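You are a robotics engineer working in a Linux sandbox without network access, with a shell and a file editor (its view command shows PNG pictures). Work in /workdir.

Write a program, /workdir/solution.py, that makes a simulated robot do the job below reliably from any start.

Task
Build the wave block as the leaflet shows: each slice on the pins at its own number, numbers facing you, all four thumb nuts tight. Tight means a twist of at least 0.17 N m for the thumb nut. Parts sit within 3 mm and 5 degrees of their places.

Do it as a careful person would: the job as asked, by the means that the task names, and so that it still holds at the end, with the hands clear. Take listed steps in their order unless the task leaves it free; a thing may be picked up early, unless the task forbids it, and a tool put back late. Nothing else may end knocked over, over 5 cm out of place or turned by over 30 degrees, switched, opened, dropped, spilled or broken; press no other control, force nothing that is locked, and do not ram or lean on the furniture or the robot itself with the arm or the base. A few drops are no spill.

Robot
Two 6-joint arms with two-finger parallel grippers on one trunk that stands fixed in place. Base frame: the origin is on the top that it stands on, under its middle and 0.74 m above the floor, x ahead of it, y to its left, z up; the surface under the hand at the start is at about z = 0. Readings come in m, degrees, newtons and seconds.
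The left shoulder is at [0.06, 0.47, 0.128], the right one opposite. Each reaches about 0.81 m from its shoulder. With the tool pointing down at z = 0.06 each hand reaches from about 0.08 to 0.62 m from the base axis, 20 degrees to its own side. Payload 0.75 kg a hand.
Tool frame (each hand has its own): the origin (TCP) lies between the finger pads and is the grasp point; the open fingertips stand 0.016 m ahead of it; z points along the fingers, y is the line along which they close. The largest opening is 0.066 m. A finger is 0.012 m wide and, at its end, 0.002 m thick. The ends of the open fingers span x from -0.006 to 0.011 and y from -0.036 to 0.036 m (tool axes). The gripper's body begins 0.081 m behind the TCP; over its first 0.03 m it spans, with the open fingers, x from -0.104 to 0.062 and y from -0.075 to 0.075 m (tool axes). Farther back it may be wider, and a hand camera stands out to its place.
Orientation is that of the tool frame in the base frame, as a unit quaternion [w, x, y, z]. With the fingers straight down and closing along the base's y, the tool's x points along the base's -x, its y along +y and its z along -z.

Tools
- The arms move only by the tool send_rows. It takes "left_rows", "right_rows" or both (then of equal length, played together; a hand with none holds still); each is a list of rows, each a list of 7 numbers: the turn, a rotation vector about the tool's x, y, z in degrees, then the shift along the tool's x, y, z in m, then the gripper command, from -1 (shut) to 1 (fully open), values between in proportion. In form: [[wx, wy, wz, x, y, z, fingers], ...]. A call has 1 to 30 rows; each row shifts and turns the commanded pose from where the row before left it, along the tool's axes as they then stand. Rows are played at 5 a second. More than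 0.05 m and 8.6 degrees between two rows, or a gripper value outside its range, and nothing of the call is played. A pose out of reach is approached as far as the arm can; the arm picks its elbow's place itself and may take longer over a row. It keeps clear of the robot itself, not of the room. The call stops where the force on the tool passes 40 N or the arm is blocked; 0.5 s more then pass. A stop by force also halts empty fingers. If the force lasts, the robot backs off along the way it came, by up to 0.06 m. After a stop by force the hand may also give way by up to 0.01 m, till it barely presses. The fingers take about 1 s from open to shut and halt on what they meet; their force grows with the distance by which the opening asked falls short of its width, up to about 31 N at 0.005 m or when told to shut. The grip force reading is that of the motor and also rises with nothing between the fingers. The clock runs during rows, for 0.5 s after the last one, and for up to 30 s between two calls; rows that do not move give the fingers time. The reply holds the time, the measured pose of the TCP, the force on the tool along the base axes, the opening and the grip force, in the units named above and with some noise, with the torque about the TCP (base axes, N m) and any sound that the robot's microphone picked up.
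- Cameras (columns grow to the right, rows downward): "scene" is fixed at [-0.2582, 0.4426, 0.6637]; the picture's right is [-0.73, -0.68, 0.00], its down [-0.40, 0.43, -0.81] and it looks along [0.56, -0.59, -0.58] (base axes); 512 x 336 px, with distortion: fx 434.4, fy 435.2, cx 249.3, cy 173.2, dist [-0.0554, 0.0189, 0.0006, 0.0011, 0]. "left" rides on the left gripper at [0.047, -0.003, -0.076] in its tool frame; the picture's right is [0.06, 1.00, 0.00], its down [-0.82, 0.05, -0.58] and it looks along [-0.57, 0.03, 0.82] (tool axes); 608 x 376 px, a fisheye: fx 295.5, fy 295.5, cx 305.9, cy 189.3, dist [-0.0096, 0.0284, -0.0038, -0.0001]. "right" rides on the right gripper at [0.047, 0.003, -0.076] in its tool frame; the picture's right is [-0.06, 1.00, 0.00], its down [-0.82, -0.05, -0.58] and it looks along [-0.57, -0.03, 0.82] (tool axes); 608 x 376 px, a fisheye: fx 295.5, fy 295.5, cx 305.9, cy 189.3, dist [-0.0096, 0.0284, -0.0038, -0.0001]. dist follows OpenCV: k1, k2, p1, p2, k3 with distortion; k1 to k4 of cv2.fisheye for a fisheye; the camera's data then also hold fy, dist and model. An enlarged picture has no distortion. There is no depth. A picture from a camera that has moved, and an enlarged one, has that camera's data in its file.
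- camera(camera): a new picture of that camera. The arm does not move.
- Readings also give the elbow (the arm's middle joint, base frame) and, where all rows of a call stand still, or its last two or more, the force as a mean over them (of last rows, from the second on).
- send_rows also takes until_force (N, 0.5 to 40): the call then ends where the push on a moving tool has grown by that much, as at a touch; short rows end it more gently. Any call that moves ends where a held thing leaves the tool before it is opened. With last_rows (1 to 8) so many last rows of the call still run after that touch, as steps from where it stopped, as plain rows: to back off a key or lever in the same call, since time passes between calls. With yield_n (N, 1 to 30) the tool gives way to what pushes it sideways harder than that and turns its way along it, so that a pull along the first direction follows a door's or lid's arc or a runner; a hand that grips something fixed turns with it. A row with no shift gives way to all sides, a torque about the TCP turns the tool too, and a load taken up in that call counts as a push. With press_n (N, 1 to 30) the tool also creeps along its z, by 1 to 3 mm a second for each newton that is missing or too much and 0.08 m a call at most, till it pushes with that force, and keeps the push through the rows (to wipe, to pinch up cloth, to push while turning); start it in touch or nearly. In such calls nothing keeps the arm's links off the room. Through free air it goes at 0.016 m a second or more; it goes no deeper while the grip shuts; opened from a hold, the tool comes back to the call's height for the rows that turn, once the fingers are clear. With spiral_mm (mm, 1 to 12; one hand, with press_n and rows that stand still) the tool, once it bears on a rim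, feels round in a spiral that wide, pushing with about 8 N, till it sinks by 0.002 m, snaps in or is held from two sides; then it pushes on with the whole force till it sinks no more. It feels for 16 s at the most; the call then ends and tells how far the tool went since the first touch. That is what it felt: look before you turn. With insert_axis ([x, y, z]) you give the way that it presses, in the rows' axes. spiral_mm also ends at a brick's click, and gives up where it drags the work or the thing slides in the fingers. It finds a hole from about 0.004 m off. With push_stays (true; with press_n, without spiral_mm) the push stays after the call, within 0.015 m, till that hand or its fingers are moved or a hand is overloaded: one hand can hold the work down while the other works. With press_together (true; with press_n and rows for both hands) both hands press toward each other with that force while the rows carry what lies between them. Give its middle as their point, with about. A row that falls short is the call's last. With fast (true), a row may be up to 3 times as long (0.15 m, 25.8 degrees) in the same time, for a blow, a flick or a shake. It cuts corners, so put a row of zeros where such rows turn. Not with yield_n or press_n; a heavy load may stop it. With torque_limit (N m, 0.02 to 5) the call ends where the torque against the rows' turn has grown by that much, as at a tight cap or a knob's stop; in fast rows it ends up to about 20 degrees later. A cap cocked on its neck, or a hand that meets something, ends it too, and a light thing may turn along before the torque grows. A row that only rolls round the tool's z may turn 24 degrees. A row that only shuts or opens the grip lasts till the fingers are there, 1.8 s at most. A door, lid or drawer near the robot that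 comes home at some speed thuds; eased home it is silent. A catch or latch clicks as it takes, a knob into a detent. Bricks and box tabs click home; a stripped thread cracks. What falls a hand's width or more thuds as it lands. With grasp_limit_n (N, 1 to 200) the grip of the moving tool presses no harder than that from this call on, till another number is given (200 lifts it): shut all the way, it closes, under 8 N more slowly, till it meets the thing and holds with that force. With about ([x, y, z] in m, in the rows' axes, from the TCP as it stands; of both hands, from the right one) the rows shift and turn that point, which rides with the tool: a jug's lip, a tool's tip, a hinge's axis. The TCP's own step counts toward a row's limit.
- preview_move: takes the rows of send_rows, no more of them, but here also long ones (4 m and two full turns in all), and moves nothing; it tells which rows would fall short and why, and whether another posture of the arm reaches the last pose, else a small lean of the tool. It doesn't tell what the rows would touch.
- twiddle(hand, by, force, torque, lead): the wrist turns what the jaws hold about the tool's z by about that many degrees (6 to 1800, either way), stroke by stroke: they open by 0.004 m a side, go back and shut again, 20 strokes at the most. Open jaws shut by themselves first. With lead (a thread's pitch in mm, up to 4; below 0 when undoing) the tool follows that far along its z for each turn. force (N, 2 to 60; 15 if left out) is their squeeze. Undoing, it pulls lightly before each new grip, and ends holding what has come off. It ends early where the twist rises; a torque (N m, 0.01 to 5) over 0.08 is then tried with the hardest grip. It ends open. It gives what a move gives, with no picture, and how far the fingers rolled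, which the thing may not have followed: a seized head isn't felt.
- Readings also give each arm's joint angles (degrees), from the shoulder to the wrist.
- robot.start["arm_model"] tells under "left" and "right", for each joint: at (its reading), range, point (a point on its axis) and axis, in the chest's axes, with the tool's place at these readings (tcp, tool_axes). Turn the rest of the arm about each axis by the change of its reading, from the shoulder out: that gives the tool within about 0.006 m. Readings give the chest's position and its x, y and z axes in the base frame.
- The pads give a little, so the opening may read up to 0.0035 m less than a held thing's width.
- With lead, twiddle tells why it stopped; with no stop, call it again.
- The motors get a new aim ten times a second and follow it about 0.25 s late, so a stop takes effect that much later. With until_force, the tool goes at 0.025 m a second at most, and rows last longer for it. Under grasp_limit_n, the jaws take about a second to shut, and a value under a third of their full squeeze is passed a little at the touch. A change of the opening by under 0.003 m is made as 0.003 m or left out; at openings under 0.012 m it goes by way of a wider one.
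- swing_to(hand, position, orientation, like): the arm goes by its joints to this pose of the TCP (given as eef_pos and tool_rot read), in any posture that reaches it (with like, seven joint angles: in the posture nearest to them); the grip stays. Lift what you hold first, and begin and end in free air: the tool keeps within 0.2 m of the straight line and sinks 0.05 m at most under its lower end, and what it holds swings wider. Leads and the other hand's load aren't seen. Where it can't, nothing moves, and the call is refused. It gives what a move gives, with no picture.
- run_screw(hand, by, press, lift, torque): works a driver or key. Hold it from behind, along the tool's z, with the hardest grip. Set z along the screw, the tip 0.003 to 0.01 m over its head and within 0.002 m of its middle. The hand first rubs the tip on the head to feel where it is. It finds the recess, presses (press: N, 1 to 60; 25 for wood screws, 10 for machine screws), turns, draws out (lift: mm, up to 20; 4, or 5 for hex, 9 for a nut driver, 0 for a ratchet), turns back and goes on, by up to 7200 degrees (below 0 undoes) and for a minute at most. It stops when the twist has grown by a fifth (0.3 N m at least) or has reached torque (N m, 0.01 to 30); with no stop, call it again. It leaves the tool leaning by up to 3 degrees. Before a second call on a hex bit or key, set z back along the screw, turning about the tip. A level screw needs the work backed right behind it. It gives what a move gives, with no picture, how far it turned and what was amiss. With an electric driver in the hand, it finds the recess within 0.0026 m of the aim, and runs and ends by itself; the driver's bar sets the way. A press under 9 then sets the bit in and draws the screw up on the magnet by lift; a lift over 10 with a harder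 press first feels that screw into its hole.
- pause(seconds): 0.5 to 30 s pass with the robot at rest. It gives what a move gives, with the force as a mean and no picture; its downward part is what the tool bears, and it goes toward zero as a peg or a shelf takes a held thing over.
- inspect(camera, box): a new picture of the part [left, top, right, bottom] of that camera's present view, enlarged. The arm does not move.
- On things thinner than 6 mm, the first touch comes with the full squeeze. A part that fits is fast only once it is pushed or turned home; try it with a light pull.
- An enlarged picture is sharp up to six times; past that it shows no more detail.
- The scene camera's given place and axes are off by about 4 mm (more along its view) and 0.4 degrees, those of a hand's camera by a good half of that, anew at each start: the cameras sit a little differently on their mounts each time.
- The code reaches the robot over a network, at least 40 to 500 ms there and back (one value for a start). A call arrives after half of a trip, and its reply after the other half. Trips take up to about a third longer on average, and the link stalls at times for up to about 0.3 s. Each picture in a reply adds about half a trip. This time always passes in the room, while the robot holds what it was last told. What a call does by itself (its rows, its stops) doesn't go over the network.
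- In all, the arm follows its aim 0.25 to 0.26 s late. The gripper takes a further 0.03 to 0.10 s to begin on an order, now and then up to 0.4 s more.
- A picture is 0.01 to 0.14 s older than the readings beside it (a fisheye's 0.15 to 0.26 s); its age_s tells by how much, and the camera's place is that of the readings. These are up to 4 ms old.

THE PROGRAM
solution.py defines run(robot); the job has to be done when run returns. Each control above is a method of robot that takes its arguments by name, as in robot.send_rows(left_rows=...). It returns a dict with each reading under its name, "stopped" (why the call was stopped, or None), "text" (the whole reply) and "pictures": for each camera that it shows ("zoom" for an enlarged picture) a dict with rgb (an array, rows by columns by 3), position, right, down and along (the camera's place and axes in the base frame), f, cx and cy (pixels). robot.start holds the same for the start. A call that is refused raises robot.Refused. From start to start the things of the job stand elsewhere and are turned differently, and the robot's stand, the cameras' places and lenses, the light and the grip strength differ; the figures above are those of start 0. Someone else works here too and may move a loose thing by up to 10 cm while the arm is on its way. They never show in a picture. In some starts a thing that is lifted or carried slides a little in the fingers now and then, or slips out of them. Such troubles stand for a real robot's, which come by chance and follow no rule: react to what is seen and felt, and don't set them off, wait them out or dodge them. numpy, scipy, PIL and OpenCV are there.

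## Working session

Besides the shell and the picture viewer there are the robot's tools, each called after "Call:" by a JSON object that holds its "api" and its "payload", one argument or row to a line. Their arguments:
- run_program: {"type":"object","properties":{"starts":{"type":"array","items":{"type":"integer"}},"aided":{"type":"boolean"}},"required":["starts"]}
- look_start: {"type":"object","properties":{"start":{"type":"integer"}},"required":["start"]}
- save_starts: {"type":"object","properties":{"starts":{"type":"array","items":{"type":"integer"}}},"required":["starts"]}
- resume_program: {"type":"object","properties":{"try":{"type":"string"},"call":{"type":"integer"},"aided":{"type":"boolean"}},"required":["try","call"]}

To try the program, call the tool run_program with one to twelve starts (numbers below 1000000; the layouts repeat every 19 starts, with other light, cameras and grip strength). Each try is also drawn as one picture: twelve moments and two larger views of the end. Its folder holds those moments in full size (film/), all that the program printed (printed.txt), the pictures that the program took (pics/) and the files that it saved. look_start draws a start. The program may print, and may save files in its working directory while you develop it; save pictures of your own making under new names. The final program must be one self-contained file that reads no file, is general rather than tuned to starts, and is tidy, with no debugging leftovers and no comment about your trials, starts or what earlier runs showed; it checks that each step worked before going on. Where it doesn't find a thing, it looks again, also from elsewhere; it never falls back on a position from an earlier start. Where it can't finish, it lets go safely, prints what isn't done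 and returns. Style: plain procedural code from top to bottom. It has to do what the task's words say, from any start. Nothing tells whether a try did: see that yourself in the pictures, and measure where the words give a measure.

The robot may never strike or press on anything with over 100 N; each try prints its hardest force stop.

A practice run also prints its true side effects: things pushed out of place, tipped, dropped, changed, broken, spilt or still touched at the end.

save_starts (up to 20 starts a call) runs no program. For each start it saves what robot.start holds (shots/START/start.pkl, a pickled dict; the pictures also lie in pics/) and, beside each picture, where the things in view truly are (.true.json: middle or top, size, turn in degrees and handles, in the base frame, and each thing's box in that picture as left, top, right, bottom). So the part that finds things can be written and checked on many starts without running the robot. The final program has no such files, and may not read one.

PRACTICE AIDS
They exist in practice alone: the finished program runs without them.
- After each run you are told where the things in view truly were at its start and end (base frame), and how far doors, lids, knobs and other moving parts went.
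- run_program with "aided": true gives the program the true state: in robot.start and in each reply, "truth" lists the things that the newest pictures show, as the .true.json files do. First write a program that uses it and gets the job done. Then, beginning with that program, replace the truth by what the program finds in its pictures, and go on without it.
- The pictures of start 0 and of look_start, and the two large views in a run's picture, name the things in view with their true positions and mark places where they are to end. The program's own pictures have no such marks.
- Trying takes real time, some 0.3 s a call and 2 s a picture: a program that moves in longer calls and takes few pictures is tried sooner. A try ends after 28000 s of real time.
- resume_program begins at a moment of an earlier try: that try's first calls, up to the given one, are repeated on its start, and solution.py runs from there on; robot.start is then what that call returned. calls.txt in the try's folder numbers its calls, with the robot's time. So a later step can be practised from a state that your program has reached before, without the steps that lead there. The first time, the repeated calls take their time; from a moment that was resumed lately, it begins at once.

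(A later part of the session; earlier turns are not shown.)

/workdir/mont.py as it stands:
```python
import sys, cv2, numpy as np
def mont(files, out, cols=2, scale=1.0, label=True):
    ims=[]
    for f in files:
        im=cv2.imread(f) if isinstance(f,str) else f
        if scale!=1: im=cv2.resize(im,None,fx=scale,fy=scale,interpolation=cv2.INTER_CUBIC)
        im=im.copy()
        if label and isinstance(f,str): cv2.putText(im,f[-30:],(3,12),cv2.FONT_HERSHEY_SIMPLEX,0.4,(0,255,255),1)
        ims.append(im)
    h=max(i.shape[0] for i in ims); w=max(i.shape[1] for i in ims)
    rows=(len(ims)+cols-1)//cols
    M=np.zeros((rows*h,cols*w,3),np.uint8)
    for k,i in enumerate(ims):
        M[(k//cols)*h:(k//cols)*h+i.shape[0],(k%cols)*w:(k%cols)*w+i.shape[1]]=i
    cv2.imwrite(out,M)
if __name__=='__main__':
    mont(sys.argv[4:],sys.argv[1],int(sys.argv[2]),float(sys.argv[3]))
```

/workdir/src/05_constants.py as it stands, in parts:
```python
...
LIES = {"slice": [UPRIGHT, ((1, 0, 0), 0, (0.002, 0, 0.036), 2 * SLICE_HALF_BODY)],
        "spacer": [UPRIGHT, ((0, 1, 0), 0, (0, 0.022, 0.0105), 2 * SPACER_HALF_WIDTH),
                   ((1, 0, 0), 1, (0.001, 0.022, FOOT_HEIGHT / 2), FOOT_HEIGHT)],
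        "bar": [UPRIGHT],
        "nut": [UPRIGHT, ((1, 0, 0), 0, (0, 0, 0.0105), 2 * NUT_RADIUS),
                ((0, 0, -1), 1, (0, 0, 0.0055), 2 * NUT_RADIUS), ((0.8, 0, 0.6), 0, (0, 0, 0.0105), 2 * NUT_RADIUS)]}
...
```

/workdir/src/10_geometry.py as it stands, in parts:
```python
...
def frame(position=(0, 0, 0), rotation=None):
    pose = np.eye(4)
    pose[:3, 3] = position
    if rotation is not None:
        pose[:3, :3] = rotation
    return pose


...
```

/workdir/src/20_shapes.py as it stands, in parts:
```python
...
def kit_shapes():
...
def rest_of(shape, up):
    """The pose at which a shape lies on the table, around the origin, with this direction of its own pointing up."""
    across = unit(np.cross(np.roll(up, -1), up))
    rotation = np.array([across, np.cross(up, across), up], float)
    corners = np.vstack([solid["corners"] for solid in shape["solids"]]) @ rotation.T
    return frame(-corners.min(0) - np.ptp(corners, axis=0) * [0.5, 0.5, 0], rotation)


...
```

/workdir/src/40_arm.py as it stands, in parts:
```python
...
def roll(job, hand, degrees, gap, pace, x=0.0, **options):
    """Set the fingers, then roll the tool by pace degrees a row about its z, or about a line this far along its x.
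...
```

```bash
cd /workdir && cat src/75_handle.py src/80_nuts.py
```

```text
# ---------------------------------------------------------------- taking and setting down

def lookout(job, arm, tool):
    """A clear pose behind a grasp from which the camera sees what the fingers will meet, or None."""
    skin, bodies = hand_skin(job, FULL_GAP), bodies_of(resting(job))
    for back in (0.03, 0.0, 0.06):
        for height in np.arange(max(0.04 - back, 0.0), 0.2, 0.01):
            path = way_up(arm, tool, tool[2, 3] - back * tool[2, 2] + height, back)
            if path and clearances(job, [tool_at(arm, path[-1])], skin, bodies)[0][0] > TRAVEL_ROOM + 0.001:
                return tool_at(arm, path[-1])
    return None


def refit(job, view, part):
    """Fit a loose part anew; returns how well the view bears it out, or None if it shows too little of it."""
    blockers = bodies_of(job["parts"] + job["fixtures"], part)
    guess = slid_to_ends(job, [view], part, at_rest(part), blockers)
    whole = len(visible_edges(dict(view, clear=np.ones_like(view["clear"])), part["shape"], guess, ())[0])
    fit = fit_nearby(view, part["shape"], guess, level_spread(guess, 4, 3), blockers, (9, 6, 4, 2.5, 1.5, 1.5))
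    note('  refit', name_of(part), (fit['pose'][:3,3]-at_rest(part)[:3,3])*1000, yaw_of(inverse(guess)@fit['pose']), fit['support'], fit['count'], whole)
    if fit["count"] < max(25, (0.2 if part["kind"] == "bar" else 0.35) * whole):
        return None
    if fit["support"] > SEEN:
        part["pose"] = fit["pose"]
    return fit["support"]


def is_misread(job, view, part):
    """Whether this view shows another number on a slice, or shows it the other way round."""
    scores = number_scores(job, view, part["pose"], bodies_of(resting(job), part))
    note('  number', part['number'], scores[part['number'] - 1, 0], 'best', int(scores.argmax()) // 2 + 1, int(scores.argmax()) % 2, np.sort(scores.ravel())[-2:])
    return scores.max() > max(0.6, scores[part["number"] - 1, 0] + 0.15)


def observe(job, hand, focus):
    """Look at a part and the loose ones around it; returns whether it is there as it was thought to be."""
    view = look(job, hand)
    clear_clutter(job, [view])
    for part in loose_parts(job):
        if part is not focus and apart(part["pose"], focus["pose"])[0] < 0.12:
            support = refit(job, view, part)
            part["doubtful"] |= support is not None and support < 0.6 * GONE
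    support = refit(job, view, focus)
    focus["doubtful"] = support is None or support <= SEEN
    if focus["number"] and not focus["doubtful"] and is_misread(job, view, focus):
        focus["doubtful"] = focus["misread"] = True
    return not focus["doubtful"]


def reach_for(job, part, grasps, slack):
    """Bring the open fingers round a part, looking on the way; returns its pose as each hand sees it, or None."""
    arms, seen = job["arms"], {}
    for hand, grasp in grasps.items():
        arms[hand]["grip"] = grip_for(opening_for(grasp, slack) + 0.02)
        above = lookout(job, arms[hand], part["pose"] @ grasp["pose"])
        if above is None or travel(job, hand, above) or not observe(job, hand, part):
            return None
        seen[hand], skin = part["pose"], hand_skin(job, opening_for(grasp, slack))
        if clearances(job, [part["pose"] @ grasp["pose"]], skin, bodies_of(resting(job), part))[0][0] < 0:
            note('no room any more')
            return None
    for hand, grasp in grasps.items():
        arms[hand]["grip"], part["pose"] = grip_for(opening_for(grasp, slack)), seen[hand]
        if travel(job, hand, raised(seen[hand] @ grasp["pose"], 0.0025), careful=True):
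            return None
        support = refit(job, look(job, hand), part)
        part["doubtful"] = support is not None and support < GONE
        if part["doubtful"] or apart(seen[hand] @ grasp["pose"], part["pose"] @ grasp["pose"])[0] > 0.008:
            return None
        seen[hand] = part["pose"]
    tools = {hand: seen[hand] @ grasp["pose"] for hand, grasp in grasps.items()}
    settle(job, tools, 0.0015, 0.7, 3)
    return seen if all(apart(arms[hand]["pose"], tool)[0] < 0.005 for hand, tool in tools.items()) else None


def is_holding(arm):
    return arm["grasp"]["width"] - 0.006 < arm["gap"] < arm["grasp"]["width"] + 0.002


def pick(job, part, grasps, slack):
    """Take the part with each hand that has a grasp; returns whether all of them hold it."""
    make_way_for(job, next(iter(grasps)))
    seen = reach_for(job, part, {hand: approach_of(grasp) for hand, grasp in grasps.items()}, slack)
    if not seen:
        return False
    set_gap(job, grasps, 0.0)
    for hand, grasp in grasps.items():
        slip = step_of(inverse(job["arms"][hand]["pose"]) @ seen[hand] @ grasp["pose"])
        hold = pose_of(slip * [1, 0, 1, 0, 1, 0]) @ inverse(grasp["pose"])
        job["arms"][hand].update(held=part, grasp=grasp, hold=hold)
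        note('gripped', name_of(part), hand, job['arms'][hand]['gap']*1000, grasp['width']*1000, slip/spread(1,1))
    if not all(is_holding(job["arms"][hand]) for hand in grasps):
        let_go(job, grasps, slack)
        part["doubtful"] = True
    return not part["doubtful"]


def let_go(job, hands, slack):
    """Stop pressing, and open the fingers by slack."""
    arms = [job["arms"][hand] for hand in hands]
    if any(arm["force"][2] > 1.5 * BEYOND_FRICTION for arm in arms):
        play(job, {arm["hand"]: [arm["joints"]] for arm in arms}, free=False)
        note('  eased', *[arm['force'] for arm in arms])
    for arm in arms:
        arm["held"] = None
    set_gap(job, hands, opening_for(arms[0]["grasp"], slack))


def held_pose(arm):
    return arm["pose"] @ arm["hold"]


def check_hold(job, hand, view):
    """Fit the held part in a view of its hand, as it may have slid between the pads; returns whether it was seen."""
    arm, blockers = job["arms"][hand], bodies_of(resting(job))
    hold = inverse(view["tool"]) @ slid_to_ends(job, [view], arm["held"], view["tool"] @ arm["hold"], blockers)
    pads, closing = carry(inverse(hold), PAD), np.abs(hold[1, :3])
    shape, sigma = shape_about(arm["held"]["shape"], pads), spread(3.0 - 1.5 * closing, 0.7 + 2.3 * closing)
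    slides = [(x, z, angle) for z in (0, 0.007, 0.013) for x in (0, -0.005, 0.005) for angle in (0, -7, 7)]
    best = {"support": 0.0}
    for x, z, angle in slides:
        slid = frame(PAD + [x, 0, z], turn("y", angle)) @ frame(-PAD) @ hold @ frame(pads)
        fit = fit_pose([view], shape, view["tool"] @ slid, sigma, blockers, (10, 8, 6, 4, 2.5, 1.5, 1.5))
        if fit["support"] > best["support"] + 0.04:
            best = fit
        if best["support"] > 0.6:
            break
    note('  hold', *([step_of(inverse(view['tool'] @ arm['hold'] @ frame(pads)) @ best['pose'])/spread(1,1), best['support'], best['count'], (x, z, angle)] if 'pose' in best else ['unseen']))
    if best["support"] < SEEN:
        return False
    arm["hold"] = inverse(view["tool"]) @ best["pose"] @ frame(-pads)
    arm["held"]["pose"] = held_pose(arm)
    return True


def carry_to(job, hands, goal, careful):
    """Take what one hand or both hold to a pose, over whatever is in the way; returns why not, or None."""
    arms = [job["arms"][hand] for hand in hands]
    if len(arms) == 1:
        return travel(job, arms[0]["hand"], goal @ inverse(arms[0]["hold"]), careful)
    start = blend(held_pose(arms[0]), held_pose(arms[1]), 0.5)
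    way = bar_way(job, arms[0]["held"], start, goal, bodies_of(resting(job)))
    paths = {arm["hand"]: [joints_for(arm, pose @ inverse(start) @ arm["pose"], -3.0) for pose in way or ()]
             for arm in arms}
    if not way or any(joints is None for path in paths.values() for joints in path):
        return "no clear way"
    return play(job, paths, still=1)


def lead(job, goals, height, pace=0.006, **options):
    """Take what the hands hold straight to this height over its goal as each hand knows it."""
    return glide(job, {hand: raised(goal, height) @ inverse(job["arms"][hand]["hold"]) for hand, goal in goals.items()},
                 pace, **options)


def height_over(arm, goal):
    """How high the held part is over its goal, at the place where this hand grips it."""
    return arm["pose"][2, 3] - (goal @ inverse(arm["hold"]))[2, 3]


def put_down(job, hands, spot):
    """Set what the hands hold on the table; returns whether it got there."""
    part, goals = job["arms"][hands[0]]["held"], {}
    if carry_to(job, hands, raised(spot, 0.018), False):
        return False
    for hand in hands:
        check_hold(job, hand, look(job, hand))
        tips = carry(spot @ inverse(job["arms"][hand]["hold"]), hand_skin(job, job["arms"][hand]["gap"]))[:, 2].min()
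        goals[hand] = raised(spot, max(0.0, 0.004 - tips))
    if lead(job, goals, 0.007, still=1) or lead(job, goals, -0.002, 0.004, free=False):
        return False
    note('put', name_of(part), (part['pose'][:3,3]-spot[:3,3])*1000, job['arms'][hands[0]]['force'])
    let_go(job, hands, PICK_SLACK)
    part["pose"], part["rest"] = lying_like(part["pose"], spot), spot
    return True


def slide(job, hands, spot):
    """Slide what the hands hold over the table to a spot; returns whether it got there."""
    part = job["arms"][hands[0]]["held"]
    stop = lead(job, dict.fromkeys(hands, spot), 0.0, 0.005, free=False)
    let_go(job, hands, TIGHT_SLACK)
    part["pose"] = at_rest(part)
    return not stop


# ---------------------------------------------------------------- seating

def work_shape(job):
    """The plate with the slices, spacers and bars that sit on it, as one shape."""
    shape = dict(job["shapes"]["plate"])
    for part in job["parts"]:
        if part["place"] is not None and part["kind"] != "nut":
            own, place = part["shape"], part["place"]
            shape["points"] = np.vstack([shape["points"], carry(place, own["points"][::2])])
            shape["tangents"] = np.vstack([shape["tangents"], own["tangents"][::2] @ place[:3, :3].T])
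            shape["solids"] = shape["solids"] + [solid_of(carry(place, solid["corners"])) for solid in own["solids"]]
    return shape


def local_plate(job, view):
    """The plate's pose as this view shows it, which takes out the arm's errors at this place."""
    blockers = bodies_of([part for part in job["parts"] if part["place"] is None or part["kind"] == "nut"])
    fit = fit_nearby(view, work_shape(job), job["plate"], spread((3, 3, 1.5), 0.3), blockers, (8, 6, 4, 2.5, 1.5, 1.5))
    note('  plate', step_of(inverse(job['plate'])@fit['pose'])/spread(1,1), fit['support'], fit['count'])
    return fit["pose"] if fit["support"] > 0.4 else job["plate"]


def meet_pins(job, hands, place):
    """Sight the held part and its place, and lower it till it bears on its pins or has entered them.

    Returns the pose at which it will sit as each hand sees it, or None if the hands were stopped.
    """
    goals, entry = {}, ENTRY[job["arms"][hands[0]]["held"]["kind"]]
    for hand in hands:
        view = look(job, hand)
        check_hold(job, hand, view)
        goals[hand] = local_plate(job, view) @ place
    for height in (0.007, 0.003):
        if lead(job, goals, entry + height, still=1):
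            return None
        note('  off', *[step_of(inverse(goals[h] @ inverse(job['arms'][h]['hold']) @ frame(PAD)) @ job['arms'][h]['pose'] @ frame(PAD))/spread(1,1) for h in hands])
    stop = lead(job, goals, entry - 0.0055, 0.003, free=False)
    note('  enter', *[(1000 * (height_over(job['arms'][h], goals[h]) - entry), *job['arms'][h]['force']) for h in hands])
    return None if stop else goals


def feel_down(job, hand, force, width):
    """Press down and feel round in a spiral this wide (m) till what the hand holds sinks onto its pins."""
    arm = job["arms"][hand]
    reply = job["robot"].send_rows(**{hand + "_rows": [[0.0] * 6 + [arm["grip"]]] * 3}, press_n=force,
                                   spiral_mm=1000 * width, insert_axis=[float(value) for value in -arm["aim"][2, :3]])
    note('  spiral', reply['t'], reply['text'][reply['text'].find('tool went'):][:75].replace('\n',' '))
    take_readings(job, reply)
    lose_aim(arm)


def lower_onto(job, hands, place):
    """Lower the held slice, spacer or bar onto its pins or studs; returns whether it is seen to be down."""
    arms, goals = [job["arms"][hand] for hand in hands], meet_pins(job, hands, place)
    if not goals:
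        return False
    entered = ENTRY[arms[0]["held"]["kind"]] - 0.0025
    for arm in arms:
        if height_over(arm, goals[arm["hand"]]) > entered:
            feel_down(job, arm["hand"], *((8, 0.004) if len(arms) == 1 else (6, 0.003)))
    if not all(height_over(arm, goals[arm["hand"]]) < entered and is_holding(arm) for arm in arms):
        return False
    below = {arm["hand"]: raised(held_pose(arm), -height_over(arm, goals[arm["hand"]])) for arm in arms}
    lead(job, below, -0.003, 0.005, free=False)
    note('  down', *[(1000 * height_over(job['arms'][h], goals[h]), *job['arms'][h]['force']) for h in hands])
    for hand in hands:
        check_hold(job, hand, look(job, hand))
    return all(height_over(arm, goals[arm["hand"]]) < 0.005 and is_holding(arm) for arm in arms)


def lift_off(job, hands, place):
    """Raise the held part straight off its pins for another go; returns whether the hands still have it."""
    arms = [job["arms"][hand] for hand in hands]
    if not all(is_holding(arm) for arm in arms):
        return False
    height = (job["plate"] @ place)[2, 3] + ENTRY[arms[0]["held"]["kind"]] + 0.012
    stop = lead(job, {arm["hand"]: raised(held_pose(arm), -held_pose(arm)[2, 3]) for arm in arms}, height, still=1)
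    return not stop and all(is_holding(arm) and held_pose(arm)[2, 3] > height - 0.007 for arm in arms)


def is_seated(job, view, part, place, slack=0.0035):
    """Whether the view shows the part on its place; a view from above tells its height only within slack (m)."""
    goal = local_plate(job, view) @ place
    fit = fit_pose([view], part["shape"], goal, spread(2, 2), bodies_of(job["parts"] + job["fixtures"], part))
    note('  seated', name_of(part), step_of(inverse(goal) @ fit['pose'])/spread(1,1), fit['support'], fit['count'])
    shift = fit["pose"][:3, 3] - goal[:3, 3]
    return (fit["count"] >= 20 and fit["support"] > 0.4 and np.linalg.norm(shift[:2]) < 0.003
            and abs(shift[2]) < slack and apart(goal, fit["pose"])[1] < 4)


def seat(job, hands, place):
    """Put the held slice, spacer or bar on its place in the plate's frame; returns whether it sits there."""
    part = job["arms"][hands[0]]["held"]
    if carry_to(job, hands, over_seat(job, part, job["plate"] @ place), True):
        return False
    for _ in range(4):
        if lower_onto(job, hands, place):
            break
        if not lift_off(job, hands, place):
            return False
    else:
        return False
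    let_go(job, hands, SEAT_SLACK)
    part["pose"], part["place"] = job["plate"] @ place, place
    for hand in hands:
        rise(job, hand, 0.06)
    if not all(is_seated(job, look(job, hand), part, place) for hand in hands):
        part["place"] = None
    return part["place"] is not None


# ---------------------------------------------------------------- the thumb nuts

def is_held_down(arm):
    """Whether the hand is pulling at something that is fast."""
    return is_holding(arm) and arm["force"][2] < -BEYOND_FRICTION


def start_thread(job, hand, place, stroke, feel):
    """Set the held nut on its stud and give it a first turn; returns its seat's middle if it holds under a pull."""
    arm, goals = job["arms"][hand], meet_pins(job, [hand], place)
    if not goals:
        return None
    if feel or height_over(arm, goals[hand]) > ENTRY["nut"] + 0.0002:
        feel_down(job, hand, 6, 0.003)
        lead(job, {hand: held_pose(arm)}, -0.001, 0.003, free=False)
    before = held_pose(arm)
    if height_over(arm, goals[hand]) > ENTRY["nut"] + 0.003 or roll(job, hand, stroke, 0.0, 12) or not is_holding(arm):
        return None
    after = held_pose(arm)
    for height in (0.006, 0.011):
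        lead(job, {hand: after}, height, 0.004, free=False)
        note('  pulled', float(held_pose(arm)[2, 3] - after[2, 3])*1000, (after[:3,3]-before[:3,3])*1000, (after[:3,3]-goals[hand][:3,3])*1000, arm['force'], arm['gap'])
        if is_held_down(arm):
            return np.append((before + after)[:2, 3] / 2, goals[hand][2, 3])
    return None


def find_on_stud(job, hand, nut, place):
    """Open the fingers and look whether the nut has stayed on its stud; returns its seat's middle if so."""
    job["arms"][hand]["held"] = None
    set_gap(job, [hand], NUT_GAP)
    rise(job, hand, 0.03)
    view = look(job, hand)
    goal = local_plate(job, view) @ place
    fit = fit_pose([view], nut["shape"], raised(goal, 0.005), spread((1, 1, 3), 1), bodies_of(resting(job), nut))
    shift = fit["pose"][:3, 3] - goal[:3, 3]
    note('  on stud', shift*1000, fit['support'], fit['count'])
    return goal[:3, 3] if fit["support"] > 0.55 and np.linalg.norm(shift[:2]) < 0.002 else None


def wind_back(job, hand, tool):
    """Open the fingers and bring them back to the start of the stroke, centred on the nut; returns whether they are."""
    arm = job["arms"][hand]
    joints = joints_for(arm, tool, -5.0)
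    roll(job, hand, joints[5] - arm["joints"][5], NUT_GAP, 24)
    if apart(arm["pose"], tool)[0] > 0.003 or not arm["aim known"]:
        settle(job, {hand: tool}, 0.0015, 1.0, 3)
        play(job, {hand: [joints, joints]})
    elif apart(arm["pose"], tool)[0] > 0.0016:
        play(job, {hand: [joints, joints]})
    note('  back', (arm['pose'][:3,3]-tool[:3,3])*1000, arm['joints'][5]-joints[5])
    return apart(arm["pose"], tool)[0] < 0.005


def try_twist(job, hand):
    """Grip the nut and turn it on in small steps till it is firm or the pads slip; returns the twist that it bore."""
    arm, twists, borne = job["arms"][hand], [0.0, 0.0], 0.0
    for _ in range(13):
        if roll(job, hand, 4, 0.0, 4, NUT_ON_PADS) or not is_holding(arm):
            break
        twists.append(arm["torque"][2])
        borne = max(borne, min(twists[-3:]), FIRM * (min(twists[-2:]) > FIRM))
        note('   twist', arm['joints'][5], arm['torque'], arm['force'], arm['gap']*1000, arm['pose'][:3,3]*1000)
        if borne >= FIRM or borne > TIGHT and twists[-1] < borne - 0.08:
            break
    return borne


def tighten(job, nut, snug):
    """Turn a nut on its thread, stroke by stroke, till it is tight, and take the hand off it."""
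    hand, tool, stroke = nut["turning"]
    arm, misses, proofs = job["arms"][hand], 0, 0
    for _ in range(3600 // stroke):
        if not wind_back(job, hand, tool @ frame((-NUT_ON_PADS * snug, 0, 0))):
            misses += 1
        elif snug:
            twist = try_twist(job, hand)
            snug, proofs = twist > SNUG, proofs + int(twist > TIGHT) + int(twist >= FIRM)
        else:
            snug = bool(roll(job, hand, stroke, 0.0, 12, torque_limit=SNUG))
            nut["turned"] += stroke
            note('  stroke', arm['joints'][5], arm['gap']*1000, (arm['pose'][:3,3]-tool[:3,3])*1000, arm['torque'][2])
        misses += arm["gap"] < 2 * NUT_RADIUS - 0.006
        if proofs >= 2 or misses >= 3:
            break
    nut["tight"] = proofs > 0
    roll(job, hand, -2, NUT_GAP, 24)
    rise(job, hand, 0.06)
    nut["doubtful"] = nut["turned"] < LEAST_TURN or not is_seated(job, look(job, hand), nut, nut["place"], 0.007)
    checkpoint(job, 'tightened')


def screw_on(job, hand, place):
    """Put the held nut on its stud and tighten it; returns whether it has taken its thread."""
    arm = job["arms"][hand]
    nut, middle = arm["held"], None
    _, tool, stroke = plan_strokes(job, arm, job["plate"] @ place, bodies_of(resting(job)))
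    if not stroke:
        return False
    place = frame(place[:3, 3], turn("z", yaw_of(inverse(job["plate"]) @ tool @ arm["hold"])))
    note('nut', hand, 'stroke', stroke, joints_for(arm, tool))
    for attempt in range(3):
        if carry_to(job, [hand], over_seat(job, nut, job["plate"] @ place), True):
            break
        middle = start_thread(job, hand, place, stroke, attempt > 0)
        if middle is not None or not lift_off(job, [hand], place):
            break
    near = apart(held_pose(arm), job["plate"] @ place)[0] < 0.06
    if middle is None and near and (is_held_down(arm) or not is_holding(arm)):
        middle = find_on_stud(job, hand, nut, place)
    if middle is None:
        return False
    arm["held"] = None
    tool = frame(middle + [0, 0, NUT_TOOL_HEIGHT], tool[:3, :3])
    nut.update(pose=job["plate"] @ place, place=place, turning=(hand, tool, stroke), turned=stroke)
    checkpoint(job, 'threaded')
    tighten(job, nut, False)
    return True


def go_over(job, nut):
    """Come back to a nut that is on its stud and try it once more, as its neighbours may have eased it."""
    hand, tool, stroke = nut["turning"]
    arm, middle = job["arms"][hand], tool @ frame(rotation=turn("z", stroke / 2))
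    make_way_for(job, hand)
    arm["grip"] = grip_for(NUT_GAP + 0.004)
    if travel(job, hand, raised(middle, NUT_HEIGHT + 0.004), careful=True):
        return
    settle(job, {hand: raised(middle, NUT_HEIGHT + 0.004)}, 0.0015, 1.0, 3)
    if not glide(job, {hand: middle}, 0.006, still=1):
        tighten(job, nut, True)
```

```bash
cd /workdir && cat src/85_recover.py src/89_job.py; cat dev.py devlog.py x12.py x13.py build.py
```

```text
# ---------------------------------------------------------------- looking again

def viewpoints_for(job, point):
    """Up to four hands and clear poses that show a point on the table, from sides that differ."""
    target, bodies, skin, options = np.append(point[:2], 0.01), bodies_of(resting(job)), hand_skin(job, FULL_GAP), []
    for hand, arm in job["arms"].items():
        x, y, _ = target - arm["shoulder"]
        for yaw in math.degrees(math.atan2(y, x)) + np.arange(-90, 91, 30):
            for lean in (30, 15, 0, -15, -30, -45):
                tool = viewpoint(target, yaw, lean, 0.28)
                joints, eye = joints_for(arm, tool, 4.0), camera_at(arm, tool)["pose"][:3, 3]
                if (joints is not None and joints[2] > 30 and clearances(job, [tool], skin, bodies)[0][0] > TRAVEL_ROOM
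                        and not hidden(target[None], eye, bodies_of(job["fixtures"][1:]) + job["room"])[0]):
                    cost = 0.3 * np.linalg.norm((eye - target)[:2]) + 0.15 * math.hypot(x, y)
                    options.append((hand, tool, np.append(eye, 0.04 * tool[:2, 0]), cost))
    chosen = []
    for _ in range(min(4, len(options))):
        gains = [min([0.13] + [np.linalg.norm(eye - other[2]) for other in chosen]) - cost for *_, eye, cost in options]
        chosen.append(options[np.argmax(gains)])
    return sorted((option[:2] for option in chosen), key=lambda option: option[0])


def look_around(job, point):
    """Views of a place on the table from several sides."""
    views = []
    for hand, tool in viewpoints_for(job, point):
        make_way_for(job, hand)
        job["arms"][hand]["grip"] = 1.0
        if not travel(job, hand, tool):
            views.append(look(job, hand))
    return views


def search_again(job, point, views):
    """Check the parts that were around a point against new views, and find the ones that are missing."""
    for part in loose_parts(job):
        if np.linalg.norm(part["pose"][:2, 3] - point[:2]) < 0.15:
            others = [other for other in job["parts"] if other is not part and not other["doubtful"]]
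            blockers, sigma = bodies_of(others + job["fixtures"]), level_spread(part["pose"], 3, 3)
            pose, support, fits = fit_in_views(job, views, part, at_rest(part), blockers, sigma)
            note('  again', name_of(part), support, len(fits), (pose[:3,3]-part['pose'][:3,3])*1000)
            if support > 0.6 and not part["misread"]:
                part["pose"], part["doubtful"] = pose, False
            elif part["doubtful"] or len(fits) > 1 and support < GONE:
                forget(job, part)
    for reach, far in ((0.16, False), (0.3, True)):
        if any(lacking(job["parts"], kind) for kind in KIT):
            area = (point[0] - reach, point[0] + reach, point[1] - reach, point[1] + reach)
            found = search(job, masked(job, views, bodies_of(job["parts"])), area, job["parts"], True)
            note('search_again', point[:2], far, len(views), [(name_of(p), p['lie'], p['pose'][:2,3].round(3).tolist(), round(p['support'],2)) for p in found])
            job["parts"] += [dict(part, doubtful=far, misread=far) for part in found]
    clear_clutter(job, views)
    checkpoint(job, 'again')


def fit_below(job, views, part):
    """The pose at which a part has come to lie right under where it was, maybe aslant on pins or studs; or None."""
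    blockers, reach = bodies_of(job["parts"] + job["fixtures"], part), np.abs(part["shape"]["skin"][:, 1]).max()
    guesses = [raised(levelled(part["pose"]), height) @ frame(rotation=turn("x", math.degrees(slope / reach)))
               for height in np.arange(PLATE_HEIGHT, 0.056, 0.007) for slope in (0, -0.006, 0.006, -0.012, 0.012)]
    fits = [fit_in_views(job, views, part, guess, blockers, spread(4, 4)) for guess in guesses]
    pose, support, _ = max(fits, key=lambda fit: fit[1])
    note('  below', name_of(part), support, step_of(inverse(job['plate']) @ pose)/spread(1,1))
    return pose if support > 0.55 else None


def locate(job, part, place):
    """Look from several sides for a part that has left the fingers: on the place it was bound for, or elsewhere."""
    point, goal = part["pose"][:2, 3], None if place is None or part["kind"] == "nut" else job["plate"] @ place
    views = look_around(job, point)
    pose = fit_below(job, views, part) if goal is not None and np.linalg.norm(goal[:2, 3] - point) < 0.04 else None
    if pose is None:
        forget(job, part)
        search_again(job, point, views)
        clear_doubts(job)
        find_missing(job, [part["kind"]], point)
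    elif np.linalg.norm(carry(pose, part["shape"]["skin"]) - carry(goal, part["shape"]["skin"]), axis=1).max() < 0.005:
        part.update(pose=goal, place=place)
    else:
        part.update(pose=pose, rest=pose)


def find_missing(job, kinds, near):
    """Look closely at unexplained things, and then all over the table, till no part of these kinds is missing."""
    _, _, sizes, middles = cv2.connectedComponentsWithStats(np.uint8(job["standing"] > 0))
    patches = [middle[::-1] * CLUTTER_CELL + (WORK_AREA[0], WORK_AREA[2])
               for size, middle in zip(sizes[1:, cv2.CC_STAT_AREA], middles[1:]) if size < 600]
    places = [np.array([x, y]) for x in (0.1, 0.28, 0.46) for y in (-0.46, -0.28, -0.1, 0.08, 0.26)]
    patches, places = (sorted(points, key=lambda point: np.linalg.norm(point - near)) for points in (patches, places))
    note('missing', {k: lacking(job['parts'], k) for k in kinds}, np.array(patches))
    for point in patches[:4] + places:
        if not any(lacking(job["parts"], kind) for kind in kinds):
            return
        search_again(job, point, look_around(job, point))
        clear_doubts(job)


def clear_doubts(job):
    """Look again at each loose part that may not be where or what it is thought to be."""
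    for _ in range(8):
        points = [part["pose"][:2, 3] for part in loose_parts(job) if part["doubtful"]]
        if points:
            search_again(job, points[0], look_around(job, points[0]))


# ---------------------------------------------------------------- the job

def new_job(robot):
    arms = {hand: new_arm(robot.start, hand) for hand in HANDS}
    # The very tips may come nearer to what a part lies on than the rest of the hand may come to anything.
    fingers = np.minimum(skin_of(finger_solids(0.0)[2:], 0.007), [1, 1, FINGER_SECTIONS[0, 4] - 0.0025])
    job = {"robot": robot, "arms": arms, "shapes": kit_shapes(), "room": room_bodies(arms),
           "finger skin": fingers, "palm skin": skin_of([box(*limits) for limits in HAND_BOXES], 0.018),
           "plate": None, "parts": [], "fixtures": [], "views": [], "clutter": np.zeros((2, 2), np.float32)}
    take_readings(job, robot.start)
    for hand, arm in arms.items():
        picture = robot.start["pictures"][hand]
        arm["aim"], arm["camera"] = aim_for(arm, arm["joints"]), inverse(arm["read"]) @ picture_pose(picture)
        arm["lens"] = make_view(picture, arm["camera"])["lens"]
        mount_camera(arm, picture)
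    return job


def look_over(job, hand, distance):
    """Take pictures of the table all round this hand, and sight the plate in each that shows it."""
    make_way_for(job, hand)
    for x, y, yaw, lean in SURVEY[hand]:
        if not travel(job, hand, viewpoint((x, y, 0), yaw, lean, distance)):
            job["views"].append(look(job, hand))
            sight_plate(job, job["views"][-1])


def survey(job):
    """Look over the table with both hands, learn the arms' errors from the plate and find the parts.

    Returns whether both hands have seen the plate.
    """
    for distance in (0.31, 0.36):
        for hand in ("right", "left"):
            if len(job["arms"][hand]["sightings"]) < 3:
                look_over(job, hand, distance)
    if not all(arm["sightings"] for arm in job["arms"].values()):
        return False
    for view in job["views"]:
        place_view(job["arms"][view["hand"]], view)
    for hand in HANDS:
        learn_table_tone(job, hand)
    leaflet = find_leaflet(job, job["views"])
    job["fixtures"] = [new_part(job, "plate", job["plate"])] + ([leaflet] if leaflet else [])
    job["parts"] = search(job, job["views"], WORK_AREA, [], False)
    map_clutter(job, job["views"])
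    note('found', {k: KIT[k]-lacking(job['parts'],k) for k in KIT}, [len(a['sightings']) for a in job['arms'].values()])
    checkpoint(job, 'survey')
    return True


def give_back(job, hands, origin):
    """After a move has failed, set the part back where it was taken; returns whether the hands could do that."""
    arms = [job["arms"][hand] for hand in hands]
    if not all(arm["held"] for arm in arms):
        return False
    note('FAILED', name_of(arms[0]['held']), [(arm['gap'], arm['pose'][:3,3].round(3).tolist()) for arm in arms])
    checkpoint(job, 'failed')
    for _ in range(3):
        set_gap(job, hands, 0.0)
        if not all(is_holding(arm) for arm in arms):
            break
        if put_down(job, hands, origin):
            return True
    note('LOST', name_of(arms[0]['held']), arms[0]['held']['pose'][:3,3], job['robot'].camera(camera='scene') and 0)
    let_go(job, hands, PICK_SLACK)
    return False


def carry_out(job, plan):
    """Make a planned move, and if it fails, find out where that has left the part."""
    part, hands, way = plan["part"], list(plan["grasps"]), plan["way"]
    if not pick(job, part, plan["grasps"], plan["slack"]):
        note('NOT PICKED', name_of(part), part['doubtful'])
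        blame(job, {hand: part["pose"] @ approach_of(grasp)["pose"] for hand, grasp in plan["grasps"].items()})
        return
    origin, place = at_rest(part), inverse(job["plate"]) @ plan["goal"] if way == "seat" else None
    if way == "seat":
        done = screw_on(job, hands[0], place) if part["kind"] == "nut" else seat(job, hands, place)
    else:
        done = (slide if way == "slide" else put_down)(job, hands, plan["goal"])
    if done and way == "tip":
        part["lie"] = next_lie(part)
        part["doubtful"] = part["misread"] = part["kind"] == "slice"
    elif not done:
        blame(job, {hand: plan["goal"] @ grasp["pose"] for hand, grasp in plan["grasps"].items()})
        if not give_back(job, hands, origin):
            part["pose"] = raised(part["pose"], min(0.0, origin[2, 3] + 0.03 - part["pose"][2, 3]))
            locate(job, part, place)


def blame(job, tools):
    """Note that the hands have failed at these poses, so that others are preferred from now on."""
    for hand, tool in tools.items():
        job["arms"][hand]["failures"].append(solve_joints(job["arms"][hand], tool))


def install(job, kind, index):
    """Fill a place on the plate with a part of its kind; returns whether that was done."""
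    looked_again = False
    for _ in range(16):
        clear_doubts(job)
        if not parts_for(job, kind, index):
            find_missing(job, [kind], job["plate"][:2, 3])
        plan = plan_next(job, kind, index)
        if plan is not None:
            carry_out(job, plan)
        elif looked_again or not parts_for(job, kind, index):
            return False
        else:
            looked_again = True
            for part in parts_for(job, kind, index):
                part["doubtful"] = part["misread"] = True
        if len(placed_parts(job, kind)) > index:
            checkpoint(job, '%s%d' % (kind, index))
            return True
    return False


def build(job):
    """Follow the leaflet as far as that goes: the slices by their numbers, the spacers, the bars and the nuts."""
    if not survey(job):
        print("The plate with the pins is not to be seen.")
        return
    find_missing(job, KIT, job["plate"][:2, 3])
    for kind, index in [(kind, index) for kind, count in KIT.items() for index in range(count)]:
        if not install(job, kind, index):
            break
    for again in (False, True, True):
        for nut in placed_parts(job, "nut"):
            if not (again and nut["tight"]):
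                go_over(job, nut)


def clear_hands(job):
    """Set down what is still held, and take both hands away from the work."""
    holding = [hand for hand, arm in job["arms"].items() if arm["held"]]
    if holding:
        give_back(job, holding, job["arms"][holding[0]]["held"]["rest"])
    for hand, arm in job["arms"].items():
        if travel(job, hand, home_of(arm)):
            rise(job, hand, 0.06)


def left_undone(job):
    missing = {kind: count - len(placed_parts(job, kind)) for kind, count in KIT.items()}
    nuts = placed_parts(job, "nut")
    return ([f"{count} of the {kind}s not in place" for kind, count in missing.items() if count]
            + ["a nut not tight" for nut in nuts if not nut["tight"]]
            + ["a nut perhaps not all the way down" for nut in nuts if nut["doubtful"]])


def run(robot):
    job = new_job(robot)
    try:
        build(job)
    except robot.Refused as refusal:
        print("The robot refused a call:", refusal)
    clear_hands(job)
    undone = left_undone(job)
    print("Not done: " + "; ".join(undone) + "." if undone else "The wave block is built and its four nuts are tight.")
# exec this: loads src + replay robot
import sys, glob, pickle, json, time, build
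from mont import mont
for _f in sorted(glob.glob('/workdir/src/*.py')): exec(compile(open(_f).read(), _f, 'exec'))
if 'run' not in globals(): run = None
ECHO = True
exec(open('/workdir/devlog.py').read())
np.set_printoptions(precision=2, suppress=True, linewidth=200)
class End(BaseException): pass
class Replay:
    class Refused(Exception): pass
    def __init__(s, d, upto=None):
        L = pickle.load(open(d + '/log.pkl', 'rb')); s.log = L['log'][:upto]; s.start = L['start']; s.i = 0; s.d = d
        files = sorted(glob.glob(d + '/pics/*.png'), key=lambda f: int(f.split('/')[-1].split('_')[0]))
        for c, p in s.start['pictures'].items():
            g = [f for f in files if f.endswith('_%s.png' % c)]
            if g: p['rgb'] = cv2.imread(g[0])[..., ::-1]
        files = [f for f in files if '/000_' not in f]; n = sum(len(e['reply']['pictures']) for e in L['log'] if 'reply' in e); files = files[len(files) - n:]; k = 0
        for e in L['log']:
            if 'reply' in e and e['reply']['pictures']: e['file'] = files[k]; k += 1
    def get(s, i):
        e = s.log[i]; r = dict(e['reply']); r['pictures'] = {c: dict(p, rgb=cv2.imread(e['file'])[..., ::-1]) for c, p in r['pictures'].items()}; return r
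    def __getattr__(s, name):
        def f(**k):
            if s.i >= len(s.log): raise End('end of log')
            e = s.log[s.i]
            if e['call'] != name: raise End('diverged at %d: %s vs logged %s' % (s.i, name, e['call']))
            s.i += 1; _LOG.append(0)
            if 'refused' in e: raise s.Refused(e['refused'])
            return s.get(s.i - 1)
        return f
def bgr(v): return np.ascontiguousarray(v['image'].clip(0, 255).astype(np.uint8)[..., ::-1])
def draw(v, items, scale=1, blockers=(), mask=False):
    im = bgr(v)
    if mask: im[v['clear'] == 0, 2] = np.minimum(im[v['clear'] == 0, 2].astype(int) + 50, 255)
    im = cv2.resize(im, None, fx=scale, fy=scale, interpolation=cv2.INTER_CUBIC)
    for shape, pose in items:
        for u in visible_edges(v, shape, pose, blockers)[1]: cv2.circle(im, tuple(int(round(a * 16)) for a in (u + 0.5) * scale - 0.5), 12, (0, 255, 0), -1, cv2.LINE_AA, 4)
    return im
def truth_of(s):
    """true slice poses by number, spacers, bars for layout s"""
    out={}
    for f in glob.glob(f'/workdir/shots/{s%19}/pics/*.true.json'):
        for t in json.load(open(f))['things']: out[(t['name'],*t['centre'])]=t
    return list(out.values())
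def true_slices(s):
    T=[t for t in json.load(open(glob.glob(f'/workdir/shots/{s%19}/pics/*scene*.true.json')[0]))['things'] if t['name']=='contour slice']
    return {i+1:upright(*t['centre'][:2],0,t['yaw']) for i,t in enumerate(T)} if len(T)==12 else None

def state_at(d, pkl, upto):
    """job from a checkpoint with the readings of call `upto` (1-based) and that call's view"""
    R=Replay(d); job=pickle.load(open(pkl,'rb')); job['robot']=R; job['views']=[]
    for i in range(upto-1,-1,-1):
        if 't' in R.log[i].get('reply',{}) and 'left_eef_pos' in R.log[i]['reply']: take_readings(job,R.log[i]['reply']); break
    e=R.log[upto-1]; h=e['args'].get('camera')
    return job,(mask_fingers(hand_view(job['arms'][h],list(R.get(upto-1)['pictures'].values())[0])) if h else None)

# ======== development wrapper (not part of the final program)
import pickle as _pickle, time as _time, traceback as _tb
_LOG = []; _NOTES = []
def lens_rays(lens, pixels):
    a = (pixels[..., 0] - lens["cx"]) / lens["f"]
    b = (pixels[..., 1] - lens["cy"]) / lens.get("fy", lens["f"])
    if lens.get("model") != "fisheye":
        return unit(np.stack([a, b, np.ones_like(a)], -1))
    bent = np.hypot(a, b) + 1e-12
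    angle, k = bent, lens["dist"]
    for _ in range(6):
        square = angle * angle
        angle = bent / (1 + square * (k[0] + square * (k[1] + square * (k[2] + square * k[3]))))
    return np.stack([a * np.sin(angle) / bent, b * np.sin(angle) / bent, np.cos(angle)], -1)


def ground_points(view, pixels, height):
    """Where the rays through these pixels meet a level plane."""
    rays = lens_rays(view["lens"], np.asarray(pixels, float)) @ view["pose"][:3, :3].T
    eye = view["pose"][:3, 3]
    return eye + rays * ((height - eye[2]) / np.minimum(rays[..., 2], -1e-3))[..., None]


def name_of(part):
    return f"slice {part['number']}" if part["number"] else f"a {part['kind']}"


def note(*a):
    s = ' '.join(np.array2string(np.asarray(x), precision=2, suppress_small=True, max_line_width=200) if isinstance(x, (np.ndarray, tuple)) else ('%.2f' % x if isinstance(x, float) else str(x)) for x in a)
    _NOTES.append('[%d] %s' % (len(_LOG), s))
    if globals().get('ECHO'): print(_NOTES[-1])
    else: open('notes.txt', 'a').write(_NOTES[-1] + '\n')
def _strip(r):
    e = dict(r); e['pictures'] = {c: {a: b for a, b in p.items() if a != 'rgb'} for c, p in r['pictures'].items()}; e['text'] = r.get('text', '')[-600:]
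    return e
class _Spy:
    def __init__(s, robot): s._r = robot; s.start = robot.start; s.Refused = robot.Refused
    def __getattr__(s, name):
        def f(**k):
            try: r = getattr(s._r, name)(**k)
            except s.Refused as e:
                _LOG.append({'call': name, 'args': k, 'refused': str(e)}); note('REFUSED', name, str(e)[:200]); raise
            _LOG.append({'call': name, 'args': k, 'reply': _strip(r), 'real': _time.time(), 'cpu': _time.process_time()})
            if r.get('stopped'): note('stopped:', str(r['stopped'])[:150])
            return r
        return f
def checkpoint(job, name):
    note('checkpoint', name)
    if not globals().get('ECHO'): _pickle.dump({k: v for k, v in job.items() if k not in ('robot', 'views')}, open('job_%s_%d.pkl' % (name, len(_LOG)), 'wb'))
_run = run
def run(robot):
    t0 = _time.time()
    try: _run(_Spy(robot))
    except Exception: print(_tb.format_exc()[-900:]); note(_tb.format_exc())
    finally:
        _pickle.dump({'log': _LOG, 'start': _strip(robot.start)}, open('log.pkl', 'wb'))
        print('calls', len(_LOG), 'real', int(_time.time() - t0), 'cpu', int(_time.process_time()))
def load_job(robot, path):
    job = _pickle.load(open(path, 'rb')); job['robot'] = robot; job['views'] = []; take_readings(job, robot.start); return job
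def resume_job(robot):
    import glob, pickle
    best=None
    for f in open('/workdir/resume_from.txt').read().split():
        j=pickle.load(open('/workdir/'+f,'rb'))
        e=sum(np.abs(j['arms'][h]['read'][:3,3]-robot.start[h+'_eef_pos']).sum() for h in HANDS)
        if best is None or e<best[0]: best=e,f
    print(best)
    job=load_job(robot,'/workdir/'+best[1])
    for a in job['arms'].values(): lose_aim(a)
    return job
def run(robot):
    job=resume_job(robot)
    for kind, index in [(kind, index) for kind, count in KIT.items() for index in range(count)]:
        if len(placed_parts(job, kind)) > index: continue
        if not install(job, kind, index): note('GAVE UP'); break
    for again in (False, True, True):
        for nut in placed_parts(job, "nut"):
            if not (again and nut["tight"]):
                go_over(job, nut)
    clear_hands(job); print(left_undone(job))
def resume_job(robot):
    import glob, pickle
    best=None
    for f in open('/workdir/resume_from.txt').read().split():
        j=pickle.load(open('/workdir/'+f,'rb'))
        e=sum(np.abs(j['arms'][h]['read'][:3,3]-robot.start[h+'_eef_pos']).sum() for h in HANDS)
        if best is None or e<best[0]: best=e,f
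    print(best)
    job=load_job(robot,'/workdir/'+best[1])
    for a in job['arms'].values(): lose_aim(a)
    return job
def run(robot):
    job=resume_job(robot)
    for kind, index in [(kind, index) for kind, count in KIT.items() for index in range(count)]:
        if len(placed_parts(job, kind)) > index: continue
        if not install(job, kind, index): note('GAVE UP'); break
    for again in (False, True, True):
        for nut in placed_parts(job, "nut"):
            if not (again and nut["tight"]):
                go_over(job, nut)
    clear_hands(job); print(left_undone(job))
_start_thread=start_thread; _N=[0]
def start_thread(job, hand, place, stroke, feel):
    _N[0]+=1; arm=job['arms'][hand]
    if _N[0]==1:   # let it go once it bears on the stud
        meet_pins(job,[hand],place); set_gap(job,[hand],0.03); note('INJECT released on stud'); return None
    if _N[0]==2:   # threaded, but reported as loose
        r=_start_thread(job, hand, place, stroke, feel); note('INJECT denied', r is not None); return None
    if _N[0]==3:   # let it go from above the stud
        set_gap(job,[hand],0.03); note('INJECT dropped from above'); return None
    return _start_thread(job, hand, place, stroke, feel)
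import sys, glob, re
def source(extra=None):
    s = ''.join(open(f).read() + '\n' for f in sorted(glob.glob('/workdir/src/*.py')))
    return s + (open('/workdir/' + extra).read() if extra else '')
if __name__ == '__main__':
    if sys.argv[1:] == ['final']:
        s = ''.join(l for l in source().splitlines(True) if not re.match(r'\s*(note|checkpoint)\(', l))
        s = re.sub(r'\n{4,}', '\n\n\n', s).rstrip() + '\n'
    else: s = source(sys.argv[1] if sys.argv[1:] else None) + open('/workdir/devlog.py').read()
    compile(s, 'solution.py', 'exec'); open('/workdir/solution.py', 'w').write(s); print(len(s.splitlines()), 'lines')
```

```bash
cd /workdir && cat > t63.py <<'E'
exec(open('dev.py').read())
def old_rest(shape, up):
    ahead = np.roll(up, -1)
    rotation = np.array([np.cross(ahead, up), ahead, up], float)
    corners = np.vstack([solid["corners"] for solid in shape["solids"]]) @ rotation.T
    return frame(-corners.min(0) - np.ptp(corners, axis=0) * [0.5, 0.5, 0], rotation)
S=kit_shapes()
for k,L in LIES.items():
    for i,l in enumerate(L):
        print(k,i,np.abs(old_rest(S[k],l[0])-rest_of(S[k],l[0])).max(), np.linalg.det(rest_of(S[k],l[0])), rest_of(S[k],l[0])[:3,3]*1000)
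E
python3 t63.py; grep -n -A25 "FAILED" runs/030_start199/notes.txt | head -70; ls runs/030_start199/*.pkl
```

```text
slice 0 1.000088900582341e-12 0.9999999999979998 [ 0.  0. -0.]
slice 1 1.000088900582341e-12 0.9999999999979998 [  0.   -28.45   9.  ]
spacer 0 1.000088900582341e-12 0.9999999999979998 [ 0.  0. -0.]
spacer 1 1.000088900582341e-12 0.9999999999979998 [-7.35  0.   40.9 ]
spacer 2 1.000088900582341e-12 0.9999999999979998 [ 0.   -7.35 10.9 ]
bar 0 1.000088900582341e-12 0.9999999999979998 [ 0.  0. -0.]
nut 0 1.000088900582341e-12 0.9999999999979998 [ 0.  0. -0.]
nut 1 1.000088900582341e-12 0.9999999999979998 [ 0.  -7.5 12. ]
nut 2 1.000088900582341e-12 0.9999999999979998 [ 0.  0. 15.]
nut 3 0.4377223224835522 0.9999999999977204 [ 5.75 -6.05  6.  ]
217:[256] FAILED slice 8 [(0.043, [0.59, -0.431, 0.221])]
218-[256] checkpoint failed
219-[259]   hold [ 0.74  0.    0.99 -0.02  0.81 -0.07] 0.72 105 [0 0 0]
220-[261] put slice 8 [-0.81 -0.85  1.22] [-9.6 -1.7 13. ]
221-[262] plan slice 8 [ 0.59 -0.43] cost 7.00 seat [ 0.28 -0.17] [('right', 0, 0, 44)]
222-[264]   refit slice 8 [ 2.97 -1.26  0.06] 0.13 0.75 161 164
223-[264]   number 8 0.93 best 8 0 [0.18 0.93]
224-[265]    settle 0 [-1.28  0.94 -0.75] 0.43
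225-[267]   refit slice 8 [0.2  0.06 0.46] 0.01 0.67 116 157
226-[267]    settle 0 [-0.03  0.31 -1.95] 0.28
227-[268]    settle 1 [-1.02 -1.11 -3.66] 0.28
228-[269]    settle 2 [ 0.09 -0.   -0.12] 0.27
229-[270] gripped slice 8 right 43.00 44.00 [-0.01 -0.89  0.82  0.25 -0.19 -0.22]
230-[272]    settle 0 [ 6.09 -1.38  5.93] 1.89
231-[273]    settle 1 [ 3.53 -1.5   3.95] 1.50
232-[274]    settle 2 [ 1.25 -0.52 -0.73] 1.03
233-[275]    settle 3 [ 0.8  -0.93  0.84] 0.28
234-[277]   hold [ 1.01  0.1   1.49 -0.26  0.84  0.06] 0.67 101 [ 0  0 -7]
235-[277]   plate [-0.13 -1.29  0.18  0.16  0.08 -0.09] 0.75 313
236-[278]   off [ -0.98   2.63 -19.93   0.03  -0.34  -0.43]
237-[279]   off [ -1.13   1.01 -15.52   0.19  -0.33   0.08]
238-[280]   enter [-4.52  0.1   0.1   3.8 ]
239-[281]   down [ 0.01  1.9  -1.6  13.2 ]
240-[282]   hold [-0.03 -0.26  1.19 -0.14 -0.06  0.13] 0.64 100 [0 0 0]
241-[285]   plate [-0.27 -0.71  0.03  0.27  0.12 -0.12] 0.69 531
242-[285]   seated slice 8 [-0.28 -0.34 -0.21  0.13 -0.8   0.42] 0.64 132
--
489:[533] FAILED a nut [(0.0, [0.184, 0.01, 0.071])]
490-[533] checkpoint failed
491-[535] LOST a nut [0.18 0.01 0.05] 0
492-[545]   again a nut 0.83 3 [-0.32  1.33 -1.45]
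493-[545] search_again [0.18 0.01] False 4 []
494-[545] search_again [0.18 0.01] True 4 []
495-[545] checkpoint again
496-[545] missing {'nut': 1} [[ 0.25  0.37]
497- [ 0.25  0.44]
498- [ 0.62  0.45]
499- [ 0.67  0.42]
500- [ 0.67 -0.58]]
501-[554] search_again [0.25 0.37] False 4 []
502-[554] search_again [0.25 0.37] True 4 []
503-[554] checkpoint again
504-[562] search_again [0.25 0.44] False 4 []
505-[562] search_again [0.25 0.44] True 4 []
506-[562] checkpoint again
507-[570] search_again [0.62 0.45] False 4 []
508-[570] search_again [0.62 0.45] True 4 []
509-[570] checkpoint again
510-[579] search_again [0.67 0.42] False 4 []
511-[579] search_again [0.67 0.42] True 4 []
512-[579] checkpoint again
513-[588]   again a nut 0.81 4 [ 0.57 -0.26  0.58]
514-[588] search_again [0.1  0.08] False 4 [('a nut', 1, [0.154, 0.042], 0.66)]
runs/030_start199/job_again_545.pkl
runs/030_start199/job_again_554.pkl
runs/030_start199/job_again_562.pkl
runs/030_start199/job_again_570.pkl
runs/030_start199/job_again_579.pkl
runs/030_start199/job_again_588.pkl
runs/030_start199/job_again_600.pkl
runs/030_start199/job_again_612.pkl
runs/030_start199/job_again_624.pkl
runs/030_start199/job_again_636.pkl
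runs/030_start199/job_again_931.pkl
runs/030_start199/job_again_940.pkl
runs/030_start199/job_again_949.pkl
runs/030_start199/job_again_958.pkl
runs/030_start199/job_bar0_481.pkl
runs/030_start199/job_bar1_508.pkl
runs/030_start199/job_failed_256.pkl
runs/030_start199/job_failed_533.pkl
runs/030_start199/job_nut0_700.pkl
runs/030_start199/job_nut1_847.pkl
runs/030_start199/job_nut2_921.pkl
runs/030_start199/job_nut3_1094.pkl
runs/030_start199/job_slice0_76.pkl
runs/030_start199/job_slice10_374.pkl
runs/030_start199/job_slice11_395.pkl
runs/030_start199/job_slice1_99.pkl
runs/030_start199/job_slice2_120.pkl
runs/030_start199/job_slice3_155.pkl
runs/030_start199/job_slice4_174.pkl
runs/030_start199/job_slice5_210.pkl
runs/030_start199/job_slice6_243.pkl
runs/030_start199/job_slice7_285.pkl
runs/030_start199/job_slice8_309.pkl
runs/030_start199/job_slice9_333.pkl
runs/030_start199/job_spacer0_417.pkl
runs/030_start199/job_spacer1_438.pkl
runs/030_start199/job_survey_56.pkl
runs/030_start199/job_threaded_656.pkl
runs/030_start199/job_threaded_732.pkl
runs/030_start199/job_threaded_868.pkl
runs/030_start199/job_threaded_979.pkl
runs/030_start199/job_tightened_1094.pkl
runs/030_start199/job_tightened_1132.pkl
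runs/030_start199/job_tightened_1155.pkl
runs/030_start199/job_tightened_1171.pkl
runs/030_start199/job_tightened_1196.pkl
runs/030_start199/job_tightened_700.pkl
runs/030_start199/job_tightened_847.pkl
runs/030_start199/job_tightened_921.pkl
runs/030_start199/log.pkl
```

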